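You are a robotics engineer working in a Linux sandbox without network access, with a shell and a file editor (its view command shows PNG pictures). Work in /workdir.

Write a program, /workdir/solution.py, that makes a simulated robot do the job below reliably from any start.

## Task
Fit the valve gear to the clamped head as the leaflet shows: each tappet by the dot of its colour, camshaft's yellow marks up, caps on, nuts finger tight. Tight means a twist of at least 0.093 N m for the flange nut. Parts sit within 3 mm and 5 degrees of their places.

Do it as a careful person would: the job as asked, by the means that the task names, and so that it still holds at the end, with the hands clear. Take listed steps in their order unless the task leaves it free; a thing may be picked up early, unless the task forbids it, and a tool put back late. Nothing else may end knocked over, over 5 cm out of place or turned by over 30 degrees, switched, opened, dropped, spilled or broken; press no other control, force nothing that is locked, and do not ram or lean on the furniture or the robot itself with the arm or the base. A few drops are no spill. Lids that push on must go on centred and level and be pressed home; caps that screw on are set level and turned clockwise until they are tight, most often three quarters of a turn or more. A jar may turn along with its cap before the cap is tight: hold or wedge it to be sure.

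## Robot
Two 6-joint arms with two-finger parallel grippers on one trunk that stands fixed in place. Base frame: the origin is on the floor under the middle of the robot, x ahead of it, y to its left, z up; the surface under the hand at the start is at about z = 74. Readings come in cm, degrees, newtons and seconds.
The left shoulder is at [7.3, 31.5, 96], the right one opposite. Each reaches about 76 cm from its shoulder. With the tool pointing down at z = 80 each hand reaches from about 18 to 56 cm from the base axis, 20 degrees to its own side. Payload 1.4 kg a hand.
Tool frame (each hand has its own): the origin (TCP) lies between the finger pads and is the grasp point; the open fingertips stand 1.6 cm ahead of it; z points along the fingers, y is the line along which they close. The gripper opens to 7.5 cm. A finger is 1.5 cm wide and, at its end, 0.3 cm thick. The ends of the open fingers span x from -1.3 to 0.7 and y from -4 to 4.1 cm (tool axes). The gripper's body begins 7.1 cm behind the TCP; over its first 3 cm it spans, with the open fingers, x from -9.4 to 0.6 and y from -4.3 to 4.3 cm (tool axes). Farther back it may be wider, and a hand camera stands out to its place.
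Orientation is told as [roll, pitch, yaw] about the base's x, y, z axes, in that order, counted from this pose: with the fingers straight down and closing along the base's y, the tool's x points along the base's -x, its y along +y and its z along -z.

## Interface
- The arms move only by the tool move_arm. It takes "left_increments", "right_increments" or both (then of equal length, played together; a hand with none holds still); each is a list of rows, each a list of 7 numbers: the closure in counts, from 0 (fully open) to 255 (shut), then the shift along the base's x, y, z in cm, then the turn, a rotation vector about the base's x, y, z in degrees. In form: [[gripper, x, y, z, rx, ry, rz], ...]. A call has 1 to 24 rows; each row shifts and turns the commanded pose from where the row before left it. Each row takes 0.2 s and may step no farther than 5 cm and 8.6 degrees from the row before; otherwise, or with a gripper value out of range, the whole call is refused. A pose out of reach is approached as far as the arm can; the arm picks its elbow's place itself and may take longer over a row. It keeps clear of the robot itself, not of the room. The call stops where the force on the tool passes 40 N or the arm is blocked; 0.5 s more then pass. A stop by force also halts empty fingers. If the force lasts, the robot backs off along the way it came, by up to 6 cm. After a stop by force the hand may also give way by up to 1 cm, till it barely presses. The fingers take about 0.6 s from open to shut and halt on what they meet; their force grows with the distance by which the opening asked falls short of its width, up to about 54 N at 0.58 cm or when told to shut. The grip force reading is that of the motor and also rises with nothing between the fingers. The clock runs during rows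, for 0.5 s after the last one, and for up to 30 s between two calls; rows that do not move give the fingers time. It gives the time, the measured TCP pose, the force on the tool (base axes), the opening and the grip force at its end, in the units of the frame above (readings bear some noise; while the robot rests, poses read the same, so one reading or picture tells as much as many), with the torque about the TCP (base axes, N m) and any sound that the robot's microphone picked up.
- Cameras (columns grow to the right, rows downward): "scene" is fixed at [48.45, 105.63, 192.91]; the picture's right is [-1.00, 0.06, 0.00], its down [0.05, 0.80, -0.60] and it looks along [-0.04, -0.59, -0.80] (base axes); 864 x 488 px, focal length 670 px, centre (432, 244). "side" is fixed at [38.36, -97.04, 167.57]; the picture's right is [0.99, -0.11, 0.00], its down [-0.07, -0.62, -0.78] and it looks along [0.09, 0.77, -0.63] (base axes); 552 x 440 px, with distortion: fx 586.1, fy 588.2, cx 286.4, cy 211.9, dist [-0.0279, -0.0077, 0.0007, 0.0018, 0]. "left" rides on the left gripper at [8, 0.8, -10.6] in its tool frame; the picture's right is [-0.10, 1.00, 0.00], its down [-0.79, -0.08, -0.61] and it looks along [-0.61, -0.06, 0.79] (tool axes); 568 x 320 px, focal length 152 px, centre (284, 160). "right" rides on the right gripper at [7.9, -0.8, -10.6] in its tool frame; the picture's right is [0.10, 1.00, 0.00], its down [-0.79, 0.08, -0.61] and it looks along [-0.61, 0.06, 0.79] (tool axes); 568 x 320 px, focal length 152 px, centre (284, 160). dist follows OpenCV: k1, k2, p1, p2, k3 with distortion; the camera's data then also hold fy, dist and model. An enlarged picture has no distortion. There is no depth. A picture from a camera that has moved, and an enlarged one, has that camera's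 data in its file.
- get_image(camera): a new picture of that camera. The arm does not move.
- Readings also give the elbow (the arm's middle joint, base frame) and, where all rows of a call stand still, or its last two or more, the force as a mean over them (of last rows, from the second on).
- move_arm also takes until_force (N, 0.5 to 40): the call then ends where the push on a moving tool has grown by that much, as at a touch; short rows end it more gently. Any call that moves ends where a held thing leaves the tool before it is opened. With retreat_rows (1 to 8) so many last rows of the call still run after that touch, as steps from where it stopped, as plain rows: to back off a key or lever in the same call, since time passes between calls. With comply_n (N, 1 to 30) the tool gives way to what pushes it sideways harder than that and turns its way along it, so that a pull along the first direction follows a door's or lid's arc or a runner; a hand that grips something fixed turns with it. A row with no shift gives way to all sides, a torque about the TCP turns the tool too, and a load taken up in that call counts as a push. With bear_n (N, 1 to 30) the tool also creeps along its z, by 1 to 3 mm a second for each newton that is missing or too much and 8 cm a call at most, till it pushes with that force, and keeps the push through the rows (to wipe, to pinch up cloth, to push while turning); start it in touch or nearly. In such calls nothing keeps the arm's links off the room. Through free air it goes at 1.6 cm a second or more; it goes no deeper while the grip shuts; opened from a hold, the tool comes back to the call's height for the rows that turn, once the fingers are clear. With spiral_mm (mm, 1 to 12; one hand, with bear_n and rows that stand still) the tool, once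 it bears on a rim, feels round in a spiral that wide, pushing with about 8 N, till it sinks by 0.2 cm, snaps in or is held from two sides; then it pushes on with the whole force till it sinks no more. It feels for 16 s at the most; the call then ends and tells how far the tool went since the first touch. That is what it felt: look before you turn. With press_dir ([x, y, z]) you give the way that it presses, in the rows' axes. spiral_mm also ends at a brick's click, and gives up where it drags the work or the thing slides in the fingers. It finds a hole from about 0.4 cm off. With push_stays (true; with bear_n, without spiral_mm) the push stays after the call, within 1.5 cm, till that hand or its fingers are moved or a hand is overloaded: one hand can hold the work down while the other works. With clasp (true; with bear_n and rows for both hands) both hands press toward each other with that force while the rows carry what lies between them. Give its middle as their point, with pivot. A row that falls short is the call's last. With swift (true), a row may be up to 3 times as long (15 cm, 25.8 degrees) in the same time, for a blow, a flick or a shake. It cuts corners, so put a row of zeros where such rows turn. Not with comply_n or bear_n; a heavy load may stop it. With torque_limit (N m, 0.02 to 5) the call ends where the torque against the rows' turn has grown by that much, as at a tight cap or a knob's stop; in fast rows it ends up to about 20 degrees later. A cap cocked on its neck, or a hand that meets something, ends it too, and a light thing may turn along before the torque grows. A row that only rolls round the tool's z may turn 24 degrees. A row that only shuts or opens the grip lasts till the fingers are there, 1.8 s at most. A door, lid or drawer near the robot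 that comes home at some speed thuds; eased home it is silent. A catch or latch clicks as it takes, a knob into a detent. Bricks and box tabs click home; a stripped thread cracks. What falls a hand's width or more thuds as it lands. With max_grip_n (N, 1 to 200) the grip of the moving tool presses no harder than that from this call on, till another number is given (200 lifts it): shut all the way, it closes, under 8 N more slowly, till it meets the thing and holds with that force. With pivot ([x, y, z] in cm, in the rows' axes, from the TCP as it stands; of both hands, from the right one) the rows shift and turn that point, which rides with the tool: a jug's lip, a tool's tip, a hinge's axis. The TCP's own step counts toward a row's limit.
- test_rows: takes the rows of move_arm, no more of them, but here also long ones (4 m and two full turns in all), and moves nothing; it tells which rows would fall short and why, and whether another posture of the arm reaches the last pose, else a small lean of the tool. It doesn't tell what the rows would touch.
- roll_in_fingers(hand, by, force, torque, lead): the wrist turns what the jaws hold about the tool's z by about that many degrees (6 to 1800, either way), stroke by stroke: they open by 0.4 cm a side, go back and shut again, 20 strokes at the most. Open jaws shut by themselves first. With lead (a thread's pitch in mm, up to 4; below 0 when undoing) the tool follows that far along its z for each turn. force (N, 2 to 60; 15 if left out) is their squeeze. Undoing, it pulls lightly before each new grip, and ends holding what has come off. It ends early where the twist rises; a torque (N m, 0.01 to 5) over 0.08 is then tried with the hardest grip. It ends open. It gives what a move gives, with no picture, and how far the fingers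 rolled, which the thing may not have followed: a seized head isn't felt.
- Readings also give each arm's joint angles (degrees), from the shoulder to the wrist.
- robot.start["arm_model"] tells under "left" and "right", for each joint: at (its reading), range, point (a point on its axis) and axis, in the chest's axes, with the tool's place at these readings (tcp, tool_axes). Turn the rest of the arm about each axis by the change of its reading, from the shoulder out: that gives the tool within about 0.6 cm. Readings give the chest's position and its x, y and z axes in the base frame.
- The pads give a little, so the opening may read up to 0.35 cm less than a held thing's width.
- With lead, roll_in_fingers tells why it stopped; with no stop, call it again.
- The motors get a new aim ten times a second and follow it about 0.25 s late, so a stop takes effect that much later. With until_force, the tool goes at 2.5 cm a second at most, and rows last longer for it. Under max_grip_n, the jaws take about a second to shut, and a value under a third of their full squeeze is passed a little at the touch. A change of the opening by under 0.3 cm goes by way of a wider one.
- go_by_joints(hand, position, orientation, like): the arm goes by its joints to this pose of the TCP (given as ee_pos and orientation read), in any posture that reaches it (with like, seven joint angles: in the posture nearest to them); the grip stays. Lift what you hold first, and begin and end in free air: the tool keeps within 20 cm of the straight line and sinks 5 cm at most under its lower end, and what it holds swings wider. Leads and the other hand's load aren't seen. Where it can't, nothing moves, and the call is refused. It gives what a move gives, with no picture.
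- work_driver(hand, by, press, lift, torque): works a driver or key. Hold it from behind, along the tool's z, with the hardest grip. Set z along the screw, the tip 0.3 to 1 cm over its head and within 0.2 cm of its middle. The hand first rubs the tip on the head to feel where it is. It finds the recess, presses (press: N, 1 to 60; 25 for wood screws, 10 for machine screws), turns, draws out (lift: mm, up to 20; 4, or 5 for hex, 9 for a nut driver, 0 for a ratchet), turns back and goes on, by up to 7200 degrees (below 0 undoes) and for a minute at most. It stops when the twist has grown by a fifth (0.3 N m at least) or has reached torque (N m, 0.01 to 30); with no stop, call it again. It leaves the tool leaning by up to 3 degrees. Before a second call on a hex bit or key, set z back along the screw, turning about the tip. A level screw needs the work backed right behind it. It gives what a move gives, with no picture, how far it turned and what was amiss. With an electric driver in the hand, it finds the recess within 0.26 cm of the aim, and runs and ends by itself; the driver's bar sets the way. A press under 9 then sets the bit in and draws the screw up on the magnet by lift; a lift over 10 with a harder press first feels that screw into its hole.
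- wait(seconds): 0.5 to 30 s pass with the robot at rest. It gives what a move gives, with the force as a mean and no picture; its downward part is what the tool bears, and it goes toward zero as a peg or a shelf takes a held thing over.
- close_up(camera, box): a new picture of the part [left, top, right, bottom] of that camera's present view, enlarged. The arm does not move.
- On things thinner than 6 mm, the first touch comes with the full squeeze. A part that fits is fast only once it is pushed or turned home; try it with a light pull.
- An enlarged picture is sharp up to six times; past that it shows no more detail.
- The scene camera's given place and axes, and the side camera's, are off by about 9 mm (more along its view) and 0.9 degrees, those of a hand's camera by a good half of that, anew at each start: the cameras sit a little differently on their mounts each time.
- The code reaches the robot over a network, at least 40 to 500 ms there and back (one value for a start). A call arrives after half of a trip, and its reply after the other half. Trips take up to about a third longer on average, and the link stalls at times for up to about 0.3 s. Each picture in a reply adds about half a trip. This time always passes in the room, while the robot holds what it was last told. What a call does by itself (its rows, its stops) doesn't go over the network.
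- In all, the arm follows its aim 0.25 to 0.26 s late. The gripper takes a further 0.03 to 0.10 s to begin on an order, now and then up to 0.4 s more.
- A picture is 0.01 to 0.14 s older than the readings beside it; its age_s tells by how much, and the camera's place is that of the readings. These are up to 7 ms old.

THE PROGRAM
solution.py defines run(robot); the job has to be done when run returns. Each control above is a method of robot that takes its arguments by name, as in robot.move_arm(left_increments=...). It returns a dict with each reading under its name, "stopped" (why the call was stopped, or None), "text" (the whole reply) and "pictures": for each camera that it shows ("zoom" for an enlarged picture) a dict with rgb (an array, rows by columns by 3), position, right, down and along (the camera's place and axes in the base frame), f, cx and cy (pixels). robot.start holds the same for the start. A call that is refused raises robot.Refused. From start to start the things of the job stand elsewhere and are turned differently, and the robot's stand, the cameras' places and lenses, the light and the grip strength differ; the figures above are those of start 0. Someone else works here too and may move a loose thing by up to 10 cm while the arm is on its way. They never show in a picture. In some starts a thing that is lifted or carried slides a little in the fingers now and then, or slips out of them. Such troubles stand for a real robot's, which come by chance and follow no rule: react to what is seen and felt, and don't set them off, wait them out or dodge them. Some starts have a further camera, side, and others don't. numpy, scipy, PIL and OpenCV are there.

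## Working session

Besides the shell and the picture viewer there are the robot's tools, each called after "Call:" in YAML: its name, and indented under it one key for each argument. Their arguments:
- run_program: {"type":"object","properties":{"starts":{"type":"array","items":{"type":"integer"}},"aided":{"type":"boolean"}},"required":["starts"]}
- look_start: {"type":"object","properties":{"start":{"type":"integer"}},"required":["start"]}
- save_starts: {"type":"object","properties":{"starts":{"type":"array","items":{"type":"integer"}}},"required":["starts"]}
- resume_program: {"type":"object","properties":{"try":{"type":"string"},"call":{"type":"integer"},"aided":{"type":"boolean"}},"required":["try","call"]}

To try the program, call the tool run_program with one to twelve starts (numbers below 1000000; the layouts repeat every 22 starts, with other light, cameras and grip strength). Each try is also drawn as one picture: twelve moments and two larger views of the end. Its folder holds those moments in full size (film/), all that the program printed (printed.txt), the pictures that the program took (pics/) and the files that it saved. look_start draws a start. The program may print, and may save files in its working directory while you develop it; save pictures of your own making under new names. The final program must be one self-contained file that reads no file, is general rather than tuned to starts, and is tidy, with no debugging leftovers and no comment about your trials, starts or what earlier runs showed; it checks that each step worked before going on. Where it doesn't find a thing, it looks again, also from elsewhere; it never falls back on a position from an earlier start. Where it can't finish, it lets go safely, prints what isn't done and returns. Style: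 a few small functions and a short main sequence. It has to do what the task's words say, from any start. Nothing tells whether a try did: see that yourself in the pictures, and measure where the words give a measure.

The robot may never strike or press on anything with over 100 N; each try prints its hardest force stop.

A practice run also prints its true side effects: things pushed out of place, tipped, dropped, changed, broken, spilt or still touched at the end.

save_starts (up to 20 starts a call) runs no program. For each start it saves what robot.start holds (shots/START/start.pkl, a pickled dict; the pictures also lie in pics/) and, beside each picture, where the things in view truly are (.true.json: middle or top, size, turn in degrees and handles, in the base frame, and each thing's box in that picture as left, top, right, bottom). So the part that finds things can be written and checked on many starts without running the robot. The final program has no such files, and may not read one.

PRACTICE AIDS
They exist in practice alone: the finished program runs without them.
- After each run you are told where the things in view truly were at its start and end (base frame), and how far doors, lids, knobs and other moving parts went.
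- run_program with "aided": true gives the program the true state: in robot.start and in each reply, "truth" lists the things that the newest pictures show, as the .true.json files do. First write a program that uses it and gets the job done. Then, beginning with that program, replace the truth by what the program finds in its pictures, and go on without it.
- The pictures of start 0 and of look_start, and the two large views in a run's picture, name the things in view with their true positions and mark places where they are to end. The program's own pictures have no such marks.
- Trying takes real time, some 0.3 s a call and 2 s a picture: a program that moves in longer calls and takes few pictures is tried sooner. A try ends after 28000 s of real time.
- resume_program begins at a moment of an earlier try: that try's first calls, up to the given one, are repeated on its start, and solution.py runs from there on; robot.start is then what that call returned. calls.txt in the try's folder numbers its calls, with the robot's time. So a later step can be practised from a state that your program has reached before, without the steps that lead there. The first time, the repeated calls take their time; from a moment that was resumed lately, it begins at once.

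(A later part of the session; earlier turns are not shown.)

```bash
cd /workdir && ls && wc -l src/*.py && cat src/a_geo.py src/b_kin.py
```

```text
__pycache__
base0.py
cal1.py
cal2.py
cal3.py
dev.py
dims.py
exp.py
exp_base.py
exp_cal.py
feas.py
fitarm.py
fitarm2.py
fitfinger.py
geo.py
harness.py
kin.py
lag.py
layouts.py
mont.py
pics
plan_test.py
runs
shots
show.py
solution.py
src
start0
t1.py
t10.py
t2.py
t3.py
t4.py
t5.py
t6.py
t7.py
t8.py
t9.py
tmp
truth.py
viz.py
  251 src/a_geo.py
   49 src/b_kin.py
  192 src/c_shapes.py
  186 src/d_arm.py
  171 src/e_find.py
  109 src/f_plan.py
  285 src/g_bench.py
 1243 total
"""Fits tappets, camshaft, caps and nuts to the clamped cylinder head.

Lengths are in cm and angles in degrees. The world frame is the head's own: its origin lies on the
bench under the head's middle, y runs along the bores away from the red fork, and z points up.
Every picture is placed in that frame by the dots and bolt holes on the head's deck.
"""
from contextlib import suppress
from functools import cached_property, lru_cache
from itertools import product

import cv2
import numpy as np
from numpy.linalg import inv, norm
from scipy.optimize import least_squares
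from scipy.spatial import ConvexHull
from scipy.spatial.transform import Rotation

# ---------------------------------------------------------------- dimensions

BENCH_IN_BASE = 74.0
DECK = 8.1
BORES = np.array([-16.0, -11.9, -6.7, -2.6, 2.6, 6.7, 11.9, 16.0])
DOTS = np.array([(-3.0, y, DECK) for y in BORES])
BOLT_HOLES = np.array([(x, y, DECK) for x in (-4.8, 4.8) for y in (-16.6, -9.3, -3, 3, 9.3, 16.6)])
PEDESTALS = (0.0, -19.5, 19.5)
BEARING = DECK + 2.9
STUD_X, STUD_TOP = 2.7, DECK + 5.85
X, Y, Z = np.eye(3)


# ---------------------------------------------------------------- poses

def unit(v):
    return v / norm(v, axis=-1, keepdims=True)


def turn(vectors):
    """The rotation matrices of rotation vectors."""
    vectors = np.array(vectors, float)
    return Rotation.from_rotvec(vectors.reshape(-1, 3), degrees=True).as_matrix().reshape(vectors.shape + (3,))


def turn_of(frames):
    vectors = Rotation.from_matrix(frames[..., :3, :3].reshape(-1, 3, 3)).as_rotvec(degrees=True)
    return vectors.reshape(frames.shape[:-2] + (3,))


def pose(position=(0, 0, 0), rotation=np.eye(3)):
    """Frames as 4 x 4 matrices. Like the functions below, it takes one or a whole stack."""
    frames = np.zeros(np.broadcast_shapes(np.shape(position)[:-1], rotation.shape[:-2]) + (4, 4))
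    frames[..., :3, :3], frames[..., :3, 3], frames[..., 3, 3] = rotation[..., :3, :3], position, 1
    return frames


def raised(frames, height):
    return pose(np.multiply.outer(height, Z)) @ frames


def backed(tools, distance):
    """Tool frames drawn back as straight up as they can be without moving the way that the fingers close."""
    return pose(distance * unit(Z - tools[..., 2:3, 1] * tools[..., :3, 1])) @ tools


def turned(vectors):
    return pose(rotation=turn(vectors))


def frame_of(step):
    """The frame of six numbers: a shift and a rotation vector."""
    return pose(step[..., :3], turn(step[..., 3:]))


def step_of(frames):
    return np.concatenate([frames[..., :3, 3], turn_of(frames)], -1)


def carry(frames, points):
    shifts = frames[:3, 3] if frames.ndim == 2 else frames[..., None, :3, 3]
    return np.asarray(points, float) @ np.swapaxes(frames[..., :3, :3], -1, -2) + shifts


def gap(a, b):
    """Distance and angle between frames."""
    step = step_of(inv(a) @ b)
    return norm(step[..., :3], axis=-1), norm(step[..., 3:], axis=-1)


def angle_between(a, b):
    return np.degrees(np.arccos(np.clip((unit(a) * unit(b)).sum(-1), -1, 1)))


def combinations(*values):
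    """Every way to take one value from each list, a row each."""
    return np.stack(np.meshgrid(*values, indexing="ij"), -1).reshape(-1, len(values)).astype(float)


def spread(reach, step):
    return np.arange(-reach, reach + step / 2, step)


# ---------------------------------------------------------------- pictures

class View:
    """A picture, its camera's frame, and the shapes with their frames that screen things from it."""

    def __init__(self, picture):
        self.rgb = picture["rgb"].astype(np.float32)
        self.f, self.centre = picture["f"], np.array([picture["cx"], picture["cy"]])
        self.size = np.array(self.rgb.shape[1::-1])
        u, _, v = np.linalg.svd(np.array([picture[axis] for axis in ("right", "down", "along")]).T)
        self.frame, self.screens = pose(picture["position"], u @ v), []
        shades = np.log(self.rgb + 20) @ np.float32([[0.33, 1.2, -0.7], [0.34, 0, 1.4], [0.33, -1.2, -0.7]])
        self.shades = {0: cv2.GaussianBlur(shades, (0, 0), 0.8)}

    @property
    def eye(self):
        return self.frame[:3, 3]

    def project(self, points, frame=None):
        local = carry(inv(self.frame if frame is None else frame), points)
        return self.centre + self.f * local[..., :2] / np.maximum(local[..., 2:], 1e-3)

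    def at_height(self, pixels, height):
        flat = (np.asarray(pixels, float) - self.centre) / self.f
        rays = np.concatenate([flat, np.ones_like(flat[..., :1])], -1) @ self.frame[:3, :3].T
        return self.eye + rays * (height - self.eye[2]) / np.minimum(rays[..., 2:], -1e-3)

    def pixel_at(self, points):
        """The size of a pixel at about these points."""
        return np.mean(np.abs((points - self.eye) @ self.frame[:3, 2])) / self.f

    def holds(self, pixels, border=3):
        return ((pixels > border) & (pixels < self.size - border)).all(-1)

    def shows(self, points, swell=0.08):
        shown = self.holds(self.project(points))
        for shape, frame in self.screens:
            shown[shown] = ~shape.hides(frame, self.eye, points[shown], swell)
        return shown

    def softened(self, length, points):
        """Brightness and hue, blurred by about this length at those points."""
        level = int(max(0, round(2 * np.log2(length / self.pixel_at(points)))))
        if level not in self.shades:
            self.shades[level] = cv2.GaussianBlur(self.shades[0], (0, 0), 0.8 * 2 ** (level / 2))
        return self.shades[level]

    def colours(self, pixels, image=None):
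        """The colours at a two-dimensional array of pixel places."""
        places = np.clip(pixels - 0.5, -9, 9999).astype(np.float32)
        return cv2.remap(self.rgb if image is None else image, places, None, cv2.INTER_LINEAR,
                         borderMode=cv2.BORDER_REPLICATE)

    def plan(self, xs, ys, height, image=None):
        """The picture as it lies on a level plane, rows along x and columns along y."""
        return self.colours(self.project(combinations(xs, ys, [height]).reshape(len(xs), len(ys), 3)), image)


def greenness(rgb):
    return (rgb[..., 1] - (rgb[..., 0] + rgb[..., 2]) / 2) / (rgb.sum(-1) / 3 + 25)


def peak(scores):
    """The place of a score map's highest value, to a fraction of a cell, and that value."""
    at = np.array(np.unravel_index(scores.argmax(), scores.shape))
    if (at == 0).any() or (at == np.array(scores.shape) - 1).any():
        return at.astype(float), 0.0
    top = scores[tuple(at)]
    before, after = (np.array([scores[tuple(at + way * step)] for step in np.eye(2, dtype=int)]) for way in (-1, 1))
    return at + 0.5 * (before - after) / np.minimum(before + after - 2 * top, -1e-9), top


# ---------------------------------------------------------------- placing a camera by the head

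def disc_scores(view, cell, margin):
    """How much each spot of the deck looks like a bolt hole and like a dot, and the spots' x and y."""
    xs, ys = np.arange(-6 - margin, 6 + margin, cell), np.arange(-18 - margin, 18 + margin, cell)
    deck = view.plan(xs, ys, DECK)
    maps = []
    for image, radius, half, least in ((np.log(deck.max(-1) + 20), 0.5, 0.75, 0.06), (greenness(deck), 0.7, 0.8, 0.04)):
        n = int(round(half / cell))
        distance = np.hypot(*np.mgrid[-n:n + 1, -n:n + 1]) * cell
        disc = np.clip((distance - radius) / 0.12, -0.5, 0.5).astype(np.float32)
        disc = (disc - disc.mean()) / disc.std() / disc.size
        box = (2 * n + 1,) * 2
        contrast = np.sqrt(np.maximum(cv2.blur(image ** 2, box) - cv2.blur(image, box) ** 2, least ** 2))
        maps.append(cv2.filter2D(image, -1, disc) / contrast)
    return maps, xs, ys


def deck_marks(view, reach, least):
    """The deck's discs found within reach of where the view expects them: their places and their pixels."""
    cell = 0.05 if reach < 0.5 else 0.1
    maps, xs, ys = disc_scores(view, cell, reach + 0.3)
    n = int(round(reach / cell))
    places, pixels = [], []
    for scores, discs in zip(maps, (BOLT_HOLES, DOTS)):
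        for disc in discs:
            i, j = np.abs(xs - disc[0]).argmin() - n, np.abs(ys - disc[1]).argmin() - n
            at, score = peak(scores[i:i + 2 * n + 1, j:j + 2 * n + 1])
            pixel = view.project([xs[i] + at[0] * cell, ys[j] + at[1] * cell, DECK])
            if score > least and view.holds(pixel, 4):
                places.append(disc)
                pixels.append(pixel)
    return np.reshape(places, (-1, 3)), np.reshape(pixels, (-1, 2))


def slide_onto_deck(view, reach):
    """Shifts and turns the view's camera to where the deck's discs match best."""
    maps, xs, ys = disc_scores(view, 0.1, reach + 5)
    maps = [cv2.GaussianBlur(cv2.dilate(np.maximum(m - 0.5, 0), np.ones((7, 7))), (0, 0), 2)[::2, ::2].copy() for m in maps]
    cell, n = 0.2, int(reach / 0.2)
    steps = combinations([0], [0], spread(3, 1.5), spread(6, 3), spread(6, 3), spread(8, 2))
    moves = pose(DECK * Z) @ frame_of(steps) @ pose(-DECK * Z)
    totals = np.zeros((len(moves), 2 * n + 1, 2 * n + 1), np.float32)
    for scores, discs in zip(maps, (BOLT_HOLES, DOTS)):
        seen = view.at_height(view.project(carry(moves, discs)), DECK)[..., :2]
        corners = np.clip(np.round((seen - (xs[0], ys[0])) / cell) - n, 0, np.array(scores.shape) - 2 * n - 1)
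        for total, places in zip(totals, corners.astype(int)):
            for i, j in places:
                total += scores[i:i + 2 * n + 1, j:j + 2 * n + 1]
    best, i, j = np.unravel_index(totals.argmax(), totals.shape)
    view.frame = inv(pose([(i - n) * cell, (j - n) * cell, 0]) @ moves[best]) @ view.frame


def place_view(view, doubt):
    """Corrects the view's frame by the deck; doubt is how far off the deck may seem. Returns the marks used."""
    guess = view.frame
    if doubt > 1:
        slide_onto_deck(view, doubt)
    slack = np.array([doubt] * 3 + [2 * doubt] * 3)
    for reach, least, noise in ((0.9, 0.65, 0.15), (0.6, 0.7, 0.06), (0.3, 0.8, 0.02), (0.2, 0.8, 0.012))[doubt <= 1:]:
        places, pixels = deck_marks(view, reach, least)
        if len(places) < 4:
            break
        scale = norm(places - view.eye, axis=1, keepdims=True) / view.f

        so_far = step_of(inv(guess) @ view.frame)

        def misses(more):
            off = (view.project(places, guess @ frame_of(so_far + more)) - pixels) * scale / noise
            return np.r_[off.ravel(), (so_far + more) / slack]

        fit = least_squares(misses, np.zeros(6), loss="cauchy", f_scale=2)
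        view.frame = guess @ frame_of(so_far + fit.x)
        good = norm(fit.fun[:-6].reshape(-1, 2), axis=1) < 5
    else:
        if good.sum() >= 5 and np.ptp(places[good, 0]) > 1:
            return places[good], pixels[good]
    view.frame = guess
    return None
# ---------------------------------------------------------------- the arms' geometry

DOWN = np.diag([-1.0, 1.0, -1.0, 1.0])
SHOULDERS = {"left": np.array([6.0, 30.0, 96.0]), "right": np.array([6.0, -30.0, 96.0])}
UPPER_ARM, FOREARM, ELBOW_BEND, WRIST, HAND, CRANK = 26.4, 25.22, 13.77, 7.4, 16.63, 4.4
JOINT_AXES = np.array([Z, Y, Y, Y, -X, Z])
JOINT_STEPS = np.array([0 * X, 2 * X, UPPER_ARM * Z, FOREARM * Z, WRIST * Z, 0 * Z])
JOINT_ZEROS = np.array([0, 0, -ELBOW_BEND, ELBOW_BEND, 0, 0])
JOINT_RANGE = np.array([[-100, -45, 32, -85, -75, -114], [100, 112, 168, 85, 75, 114]])
HAND_MIDDLE = (-CRANK, 0, 4 - HAND)
STIFFNESS = np.radians([8000, 8000, 8000, 1000, 1000, 1000])  # N cm a degree


def joints_for(tools):
    """Joint angles for tool frames given from the shoulder. Out of reach, the elbow comes out straight."""
    along, across = tools[..., :3, 2], tools[..., :3, 0]
    wrist = tools[..., :3, 3] - HAND * along - CRANK * across
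    swing = np.arctan2(wrist[..., 1], wrist[..., 0])
    out = np.stack([np.cos(swing), np.sin(swing), 0 * swing], -1)
    aside = np.cross(Z, out)
    pitch = np.arctan2((along * out).sum(-1), along[..., 2]) % (2 * np.pi)
    r = (wrist * out).sum(-1) - WRIST * np.sin(pitch) - 2
    h = wrist[..., 2] - WRIST * np.cos(pitch)
    bend = np.arccos(np.clip((r ** 2 + h ** 2 - UPPER_ARM ** 2 - FOREARM ** 2) / (2 * UPPER_ARM * FOREARM), -1, 1))
    lift = np.arctan2(r, h) - np.arctan2(FOREARM * np.sin(bend), UPPER_ARM + FOREARM * np.cos(bend))
    elbow = bend + np.radians(ELBOW_BEND)
    unrolled = np.cross(aside, np.sin(pitch)[..., None] * out + np.cos(pitch)[..., None] * Z)
    roll = np.arctan2((across * np.cross(along, unrolled)).sum(-1), (across * unrolled).sum(-1))
    lean = np.arcsin(np.clip((along * aside).sum(-1), -1, 1))
    return np.degrees(np.stack([swing, lift, elbow, pitch - lift - elbow, lean, roll], -1))


def links(joints):
    """The frames of the six joints and of the tool, from the shoulder."""
    steps = pose(JOINT_STEPS, turn(JOINT_AXES * (joints + JOINT_ZEROS)[..., None]))
    frames = [steps[..., 0, :, :]]
    for i in range(1, 6):
        frames.append(frames[-1] @ steps[..., i, :, :])
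    return frames + [frames[-1] @ pose([CRANK, 0, HAND])]


def torques(joints, point, force):
    """The torques on the joints, in N cm, of a force at this point of the tool frame."""
    frames = links(joints)
    place = (frames[-1] @ [*point, 1])[..., :3]
    return np.stack([np.cross(frame[..., :3, :3] @ axis, place - frame[..., :3, 3]) @ force
                     for frame, axis in zip(frames, JOINT_AXES)], -1)
```

```bash
cd /workdir && cat src/c_shapes.py src/d_arm.py
```

```text
# ---------------------------------------------------------------- shapes

class Shape:
    """Convex pieces, and lines drawn on them as (points, the way they face). Points are spread along all edges."""

    def __init__(self, pieces, lines=(), spacing=0.2):
        hulls = [ConvexHull(piece) for piece in pieces]
        self.pieces = [(hull.points[hull.vertices], np.unique(hull.equations.round(4), axis=0)) for hull in hulls]
        edges = [(a, b, facing, facing) for line, facing in lines for a, b in zip(line, line[1:])]
        for hull in hulls:
            for i, k in np.argwhere(hull.neighbors > np.arange(hull.nsimplex)[:, None]):
                faces = hull.equations[[i, hull.neighbors[i, k]], :3]
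                if faces[0] @ faces[1] < 0.9999:
                    edges.append((*hull.points[np.delete(hull.simplices[i], k)], *faces))
        edges = np.array(edges, float)
        counts = np.maximum(np.round(norm(edges[:, 1] - edges[:, 0], axis=1) / spacing), 1).astype(int)
        edges = np.repeat(edges, counts, axis=0)
        self.steps = (edges[:, 1] - edges[:, 0]) / np.repeat(counts, counts)[:, None]
        self.points = edges[:, 0] + self.steps * np.concatenate([np.arange(n) + 0.5 for n in counts])[:, None]
        self.faces = edges[:, 2:]
        bends = angle_between(edges[:, 2], edges[:, 3])
        self.sharp = (bends > 25) | (bends < 0.1)

    def box(self, frame, margin):
        """The corners of a box round the shape at this frame."""
        return carry(frame, block(*np.c_[self.points.min(0) - margin, self.points.max(0) + margin]))

    def hides(self, frame, eye, points, swell):
        """Which points lie behind this shape, grown by swell, as seen from the eye."""
        eye, points = carry(inv(frame), eye), carry(inv(frame), points)
        hidden = np.zeros(len(points), bool)
        for _, planes in self.pieces:
            slopes = (points - eye) @ planes[:, :3].T + 1e-9
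            crossings = (swell - eye @ planes[:, :3].T - planes[:, 3]) / slopes
            enters = np.where(slopes < 0, crossings, 0).max(1)
            hidden |= enters < np.where(slopes > 0, crossings, 1).min(1, initial=1)
        return hidden


def block(xs, ys, zs):
    return combinations(xs, ys, zs)


def ring(radius, centre=(0, 0, 0), sides=40):
    """A level polygon round a circle, with its first corner repeated at the end."""
    angles = np.linspace(0, 2 * np.pi, sides + 1)
    return np.c_[np.cos(angles), np.sin(angles), 0 * angles] * radius / np.cos(np.pi / sides) + centre


def lathed(*profile, centre=(0, 0), sides=40):
    """An upright round piece from pairs of radius and height."""
    return np.vstack([ring(radius, (*centre, z), sides)[1:] for radius, z in profile])


def along_y(piece):
    return piece @ turn(-90 * X).T


FINGER_PROFILE = np.array([(1.6, -0.75, 0.29), (-1.1, -3.4, 0.76), (-2.4, -4.8, 1.3), (-3.5, -6.8, 1.76),
                           (-4.6, -9.4, 2.8), (-7.0, -9.4, 2.8)])  # z, back edge, thickness
TIP, FINGER_FRONT = 1.6, 0.6
PALM = block((-9.4, 0.6), (-4.5, 4.5), (-6, -10))


@lru_cache
def hand_shape(opening):
    rungs = [block((back, FINGER_FRONT), (opening / 2, opening / 2 + thickness), [z])
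             for z, back, thickness in FINGER_PROFILE]
    pieces = [np.vstack(rungs[a:b]) * (1, side, 1) for a, b in ((0, 2), (1, 4), (3, 6)) for side in (-1, 1)]
    return Shape(pieces + [PALM], spacing=9)


def finger_outline(opening):
    """The edges of the fingers that the hand's camera sees against the background."""
    lines = [[(FINGER_FRONT, thickness, z) for z, _, thickness in FINGER_PROFILE[[0, 1, 3]]]]
    lines += [[(FINGER_FRONT, 0.03, TIP), (FINGER_FRONT, 0.17, TIP)]]
    lines += [[(-1.1, 0.01, 1.24), (-3.4, 0.1, -1.64)]] * (opening > 3.5)
    return Shape([], [((line + Y * opening / 2) * (1, side, 1), X - Z) for line in lines for side in (-1, 1)])


TAPPET = Shape([lathed((1.5, 0), (1.55, 0.05), (1.55, 0.84), (1.5, 0.9)),
                lathed((1.5, 0.9), (1.55, 1.15), (1.55, 2.55), (1.5, 2.6))])
CAP = Shape([block((-3.8, 3.8), (-0.9, 0.9), (0, 2))], [(ring(0.45, (x, 0, 2), 16), Z) for x in (-STUD_X, STUD_X)])
NUT = Shape([lathed((0.85, 0), (0.85, 0.18), sides=24), lathed((0.65, 0.2), (0.65, 1.34), sides=6)],
            [(ring(0.425, 1.34 * Z, 16), Z)], spacing=0.15)

LOBES = [along_y(np.vstack([lathed((1.58, y - 0.65), (1.58, y + 0.65), sides=24),
                            lathed((0.95, y - 0.65), (0.95, y + 0.65), centre=(0, -1.33), sides=16)])) @ turn(nose * Y).T
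         for y, nose in zip(BORES, (135, -135, -45, -135, 135, 45, -45, 45))]
YELLOW_MARKS = [block((-0.45, 0.45), (-23.2, -21.45), [1.1]), block((-0.4, 0.4), (20.9, 21.85), [2.1])]
CAMSHAFT = Shape(LOBES + [along_y(lathed(*profile, sides=24)) for profile in (
    ((1.19, -21.3), (1.19, 20.45)), ((1.69, 18.03), (1.69, 18.28), (1.4, 18.5)), ((1.6, 20.45), (2.08, 20.9), (2.08, 21.85)))]
    + [block((-0.55, 0.55), (-23.35, -21.3), (-1.1, 1.1))], [(mark[[0, 1, 3, 2, 0]], Z) for mark in YELLOW_MARKS], spacing=0.4)
REST_MIDDLE, REST_PLATE, ON_REST = -17 * X, 0.5, 3.95
REST = Shape([block((-2.9, 2.9), (-12, 12), (0, REST_PLATE))]
             + [block((-2.4, 2.4), np.array([8.6, 10]) * end, (0, 4.6)) for end in (-1, 1)]
             + [block((-2.5, 2.5), np.array([10, 11.7]) * end, (0, 1.1)) for end in (-1, 1)], spacing=9)
SHEET = block((0, 0.4), (-20.7, 20.7), (0, 30)) @ turn(30 * Y).T + 0.4 * Z
LEAFLET = Shape([SHEET], spacing=1)
LEAFLET_STAND = Shape([SHEET, block((0, 19.7), (-20.7, 20.7), (0, 0.4)),
                       np.vstack([block((0, 19), (-14.5, 14.5), [0]), block([13], (-14.5, 14.5), [22])])], spacing=99)
TRUNK = Shape([block((-8, 17), (-44, 44), (80, 87))] + [lathed((5.5, 87), (5.5, 101), centre=shoulder[:2], sides=8)
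                                                        for shoulder in SHOULDERS.values()], spacing=99)

POSTS = [block(xs, (-0.9, 0.9), (DECK - BEARING, 0)) for xs in ((-3.8, -1.2), (1.2, 3.8))]
SADDLE = block((-1.2, 1.2), (-0.9, 0.9), (DECK - BEARING, -1.2))
STUDS, STUD_ENDS = ([lathed((0.4, low), (0.4, STUD_TOP - BEARING - 0.1), (0.3, STUD_TOP - BEARING), centre=(x, 0), sides=12)
                     for x in (-STUD_X, STUD_X)] for low in (0, 2))
PEDESTAL, CAPPED = Shape(POSTS + STUDS), Shape([CAP.pieces[0][0]] + STUD_ENDS)
HEAD = Shape([block((-7.3, 7.3), (-21, 21), (0, DECK)), block((-7.9, 7.9), (-19, 19), (0, DECK - 1)),
              block((-2.3, 2.3), (-23, -21), (4, DECK + 4.1))]
             + [block((x - 1.2, x + 1.2), (-23.6, 23.6), (0, 1.6)) for x in (-4.8, 4.8)]
             + [block((x - 0.45, x + 0.45), (-20, 20), (DECK, DECK + 0.5)) for x in (-6.6, 6.6)]
             + [piece + (0, y, BEARING) for y in PEDESTALS for piece in POSTS + [SADDLE] + STUDS], spacing=9)


# ---------------------------------------------------------------- fitting a shape to a picture

def edges_seen(view, shape, frame):
    """The shape's edges as the view shows them: points, the ways across them, and their lengths in the picture."""
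    rays = unit(shape.points - carry(inv(frame), view.eye))
    front = (rays[:, None] * shape.faces).sum(-1) < 0
    seen = np.flatnonzero(np.where(shape.sharp, front.any(1), front[:, 0] != front[:, 1]))
    points = carry(frame, shape.points[seen])
    shown = view.shows(points) & ~shape.hides(frame, view.eye, points, -0.02)
    across = np.cross(rays[seen], shape.steps[seen])[shown] @ frame[:3, :3].T
    return points[shown], unit(across), norm(across, axis=1)


def strength(change):
    """How much a change of colour looks like an edge, from 0 to 1."""
    squared = (change ** 2).sum(-1)
    return squared / (squared + 0.12 ** 2)


def search_shape(sights, frame, steps, cell, pivot):
    """The step about the pivot that lays the shape best on the pictures' edges. A sight is a view and a shape."""
    scores = np.zeros(len(steps))
    for view, shape in sights:
        points, across, lengths = (part[::2] for part in edges_seen(view, shape, frame))
        if len(points):
            image = view.softened(0.5 * cell, points)
            moves = pivot @ frame_of(steps) @ inv(pivot)
            inner, outer = (view.colours(view.project(carry(moves, points + way * cell * across)), image)
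                            for way in (-0.7, 0.7))
            scores = scores + np.sqrt(norm(inner - outer, axis=-1)) @ lengths
    return steps[np.argmax(scores)]


def edges_near(view, shape, frame, offsets):
    """For each edge point that the view shows, how strong an edge lies at each of these offsets across it."""
    points, across, lengths = edges_seen(view, shape, frame)
    if not len(points):
        return points, across, lengths, np.zeros((0, len(offsets)))
    image = view.softened(offsets[1] - offsets[0], points)
    width = max(offsets[1] - offsets[0], view.pixel_at(points)) * 1.5
    inner, outer = (view.colours(view.project(points[:, None] + across[:, None] * (offsets + way)[:, None]), image)
                    for way in (-width, width))
    found = strength(inner - outer)
    crests = (found > np.roll(found, 1, 1)) & (found >= np.roll(found, -1, 1))
    crests[:, [0, -1]] = False
    return points, across, lengths, found * crests


def fit_shape(sights, guess, slack, pivot=None, steps=None, cell=0.12):
    """Fits a shape to pictures. slack tells how far it may shift and turn in the pivot's axes; steps are tried first.

    Returns its frame and the share of its edges that the pictures bear out.
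    """
    pivot = guess if pivot is None else pivot
    step = np.zeros(6) if steps is None else search_shape(sights, guess, steps, cell, pivot)
    stiffness = 1 / np.maximum(slack, 1e-4) ** 2
    finest = max(0.02, 0.7 * min(view.pixel_at(guess[:3, 3]) for view, _ in sights))
    for blur in np.geomspace(max(cell, finest), finest, 4):
        anchor, offsets = pivot @ frame_of(step), np.linspace(-3.5, 3.5, 41) * blur
        points, across, lengths, found = map(np.concatenate, zip(
            *(edges_near(view, shape, anchor @ inv(pivot) @ guess, offsets) for view, shape in sights)))
        if len(points) < 8:
            return guess, 0.0
        across = across @ anchor[:3, :3]
        effects = np.c_[across, np.radians(np.cross(carry(inv(anchor), points), across))]
        change = np.zeros(6)
        for _ in range(8):
            votes = found * np.exp(-0.5 * ((offsets - (effects @ change)[:, None]) / blur) ** 2)
            votes *= (lengths / (votes.sum(1) + 0.15) / blur ** 2)[:, None]
            change = np.linalg.solve(effects.T * votes.sum(1) @ effects + np.diag(stiffness),
                                     effects.T @ votes @ offsets - stiffness * step)
        step = step_of(frame_of(step) @ frame_of(change))
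    borne_out = (found * (np.abs(offsets - (effects @ change)[:, None]) < 2 * blur)).max(1)
    return pivot @ frame_of(step) @ inv(pivot) @ guess, borne_out @ lengths / lengths.sum()


# ---------------------------------------------------------------- an arm with its hand and camera

FULL_OPENING = 7.5
BITE = np.array([-0.1, 0, 1.0])
ERROR_SLACK = np.array([[3, 3, 1, 1, 1, 1], [1, 1, 1, 4, 3, 3], [0.02, 0.02, 0.02, 0.06, 0.12, 0.02],
                        [0.1, 0.1, 0.1, 0.3, 0.3, 0.3]])  # of stand, joint zeros, sag per cm of lever, and hand
FRICTION_LAG = np.array([0.15, 0.28, 0.15, 0.17, 0.2, 0.2])
SIGHT_SLACK = np.array([0.06, 0.06, 0.06, 0.15, 0.15, 0.15])


class Mishap(Exception):
    """A step that didn't work."""


def close_up(robot, camera, lens, points, widest=1.0):
    """An enlarged picture round these points. The lens is a whole view of that camera, put in its present place."""
    pixels = np.clip(lens.project(points), 0, lens.size)
    size = lens.size * np.clip((np.ptp(pixels, axis=0) / lens.size).max(), 1 / 6, widest)
    corner = np.clip((pixels.min(0) + pixels.max(0) - size) / 2, 0, lens.size - size)
    return View(robot.close_up(camera=camera, box=[*corner.tolist(), *(corner + size).tolist()])["pictures"]["zoom"])


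class Arm:
    """Moves one hand in the world frame. Each look at the deck teaches it how its readings differ from the truth."""

    def __init__(self, robot, side):
        self.robot, self.side, self.stand = robot, side, pose(SHOULDERS[side])
        self.part, self.held, self.parked = None, None, False
        self.errors, self.trim, self.sights = np.zeros((4, 6)), np.zeros(6), []
        self.note(robot.start)
        self.closure, self.load, self.aim, self.lead = 0, 0.0, self.joints, np.zeros(6)
        self.lens = View(robot.start["pictures"][side])
        self.mount = self.told_mount = inv(pose(SHOULDERS[side]) @ links(self.joints)[-1]) @ self.lens.frame

    def note(self, reply):
        rotation = Rotation.from_euler("xyz", reply[self.side + "_orientation"], degrees=True).as_matrix()
        self.joints = joints_for(pose(np.array(reply[self.side + "_ee_pos"]) - SHOULDERS[self.side], rotation) @ DOWN)
        self.opening, self.stopped = reply[self.side + "_opening"], reply.get("stopped")
        self.force = np.array(reply[self.side + "_force"])

    # ---- where the tool truly is

    def modelled(self, joints, errors):
        stand, zeros, sag, hand = errors.reshape(4, 6)
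        return self.stand @ frame_of(stand) @ links(joints + zeros + sag * torques(joints, HAND_MIDDLE, Z))[-1] @ frame_of(hand)

    def tools_at(self, joints):
        """The tool's true frames at these readings: the model, trimmed near the place of the latest look."""
        latest = self.sights[-1][0] if self.sights else self.joints
        nearness = np.exp(-(((joints - latest) / (15, 20, 30, 40, 40, 120)) ** 2).sum(-1, keepdims=True))
        return self.modelled(joints, self.errors) @ frame_of(nearness * self.trim)

    def joints_at(self, tools):
        """The readings at which the tool truly has these frames."""
        to_shoulder = inv(self.stand @ frame_of(self.errors[0]))
        joints = ideal = joints_for(to_shoulder @ tools)
        for _ in range(2):
            joints = joints + ideal - joints_for(to_shoulder @ self.tools_at(joints))
        return joints

    @property
    def tool(self):
        return self.tools_at(self.joints)

    def learn(self, view):
        """Fits the model anew to all views that the deck has placed."""
        self.sights.append((self.joints, view.frame))
        joints, cameras = map(np.array, zip(*self.sights))
        from_seen = self.mount @ inv(cameras)

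        def misses(errors):
            off = step_of(from_seen @ self.modelled(joints, errors)) / SIGHT_SLACK
            return np.r_[off.ravel(), errors / ERROR_SLACK.ravel()]

        self.errors = least_squares(misses, self.errors.ravel(), x_scale=ERROR_SLACK.ravel(), max_nfev=3).x.reshape(4, 6)
        self.trim = step_of(inv(self.modelled(self.joints, self.errors)) @ view.frame @ inv(self.mount))

    # ---- looking

    def aim_lens(self):
        self.lens.frame = self.tool @ self.mount
        self.lens.screens = [(hand_shape(round(self.opening, 1)), self.tool)]

    def look(self, points, screens=(), widest=1.0):
        """A close-up of these points."""
        self.aim_lens()
        view = close_up(self.robot, self.side, self.lens, points, widest)
        self.joints = joints_for(pose(-SHOULDERS[self.side]) @ view.frame @ inv(self.told_mount))
        self.aim_lens()
        view.frame, view.screens = self.lens.frame, self.lens.screens + list(screens)
        return view

    def sight_deck(self, screens=(), doubt=0.4):
        """Corrects the model by a look at the deck. Returns that view, or None if too little of the deck shows."""
        self.aim_lens()
        self.lens.screens += screens
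        marks = np.vstack([DOTS, BOLT_HOLES])
        marks = marks[self.lens.shows(marks + 0.15 * Z) & (angle_between(self.lens.eye - marks, Z) < 68)]
        if len(marks) < 5:
            return None
        nearest = marks[np.argsort(norm(marks - self.tool[:3, 3], axis=1))[:20 if doubt > 1 else 12]]
        view = self.look(np.vstack([nearest + (1 + doubt) * way for way in (X, -X, Y, -Y)]), screens, 0.7)
        if not place_view(view, doubt):
            return None
        self.learn(view)
        return view

    def find_fingers(self):
        """Corrects the camera's mount by the fingers' outlines. Tells how well they matched."""
        sights = []
        for opening in (FULL_OPENING, 4.6, 2.2):
            self.set_opening(opening)
            view = self.look(carry(self.tool, block((-1, 1), (-5.6, 5.6), (-1, 2.5))))
            view.frame, view.screens = self.mount, []
            sights.append((view, finger_outline(self.opening)))
        steps = combinations(*[spread(1.35, 0.15)] * 3, [0], [0], [0])
        tool, match = fit_shape(sights, np.eye(4), [0.7] * 3 + [0.3] * 3, steps=steps, cell=0.15)
        self.mount = inv(tool) @ self.mount
        return match

    # ---- moving

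    def play(self, aims, **how):
        """Sends the motors through these joint angles, one a row. Tells whether they ran to the end."""
        tools = links(np.vstack([self.aim, aims]))[-1]
        rows = np.c_[np.full(len(aims), self.closure), np.diff(tools[:, :3, 3], axis=0), turn_of(tools[1:] @ inv(tools[:-1]))]
        for first in range(0, len(rows), 24):
            self.note(self.robot.move_arm(**{self.side + "_increments": rows[first:first + 24].tolist()}, **how))
            if self.stopped:
                self.aim = self.joints + self.bend(self.joints, 0 * Z)
                return False
        self.aim = aims[-1]
        return True

    def bend(self, joints, push):
        """How far the aim must lie beyond the joints to bear the load and to push with this force."""
        return torques(joints, BITE, self.load * Z + push) / STIFFNESS

    def follow(self, route, pace, push=None, rest=2, **how):
        """Goes through a list of joint readings at up to pace cm a row, more slowly near both ends.

        A move in touch with something has a push, if only a zero one. After a free one, what it missed is learnt.
        """
        corners = np.vstack([self.joints, route])
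        fine = np.vstack([*np.linspace(corners[:-1], corners[1:], 8, endpoint=False, axis=1), corners[-1]])
        tools = links(fine)[-1]
        shifts, turns = gap(tools[:-1], tools[1:])
        from_end = np.minimum(shifts.cumsum(), shifts.sum() - shifts.cumsum())
        clock = np.r_[0, np.maximum(shifts / np.minimum(pace, 1 + 0.5 * from_end), turns / 7).cumsum()]
        ticks = np.linspace(0, clock[-1], int(clock[-1]) + 3)
        path = np.stack([np.interp(ticks, clock, joint) for joint in fine.T], 1)
        leads = [self.lead]
        for step in np.diff(path, axis=0):
            leads.append(np.clip(leads[-1] + 3 * step, -FRICTION_LAG, FRICTION_LAG))
        aims = path + leads + self.bend(path, 0 * Z if push is None else push)
        aims += np.maximum(1 - np.arange(len(aims)) / min(len(aims) - 1, 4), 0)[:, None] * (self.aim - aims[0])
        self.lead = leads[-1]
        done = self.play(np.vstack([aims[1:]] + [aims[-1]] * rest), **how)
        if done and push is None:
            self.aim = self.aim + np.clip(0.7 * (self.joints - path[-1]), -0.8, 0.8)
        return done

    def move(self, *tools, pace=1.0, **how):
        return self.follow(self.joints_at(np.array(tools)), pace, **how)

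    def glide(self, tool, within, lift=raised):
        """Comes down to the frame in shrinking steps, each of which takes out what the last one missed."""
        up = (lift(tool, 1) - tool)[:3, 3]
        for attempt in range(4):
            if attempt:
                self.move(lift(tool, 0.5))
            for _ in range(7):
                height = (self.tool - tool)[:3, 3] @ up
                wanted = max(0.55 * height - 0.12, 0)
                if height < 0.08:
                    break
                if not self.move(lift(tool, wanted)) or (self.tool - tool)[:3, 3] @ up > wanted + 0.6:
                    raise Mishap("something was in the hand's way")
            if norm(np.cross((self.tool - tool)[:3, 3], up)) < within * (1 + attempt / 3) and height > -0.12:
                break

    def set_opening(self, opening, **how):
        self.closure = int(round(255 * np.clip(1 - opening / FULL_OPENING, 0, 1)))
        return self.play(self.aim[None], **how)
```

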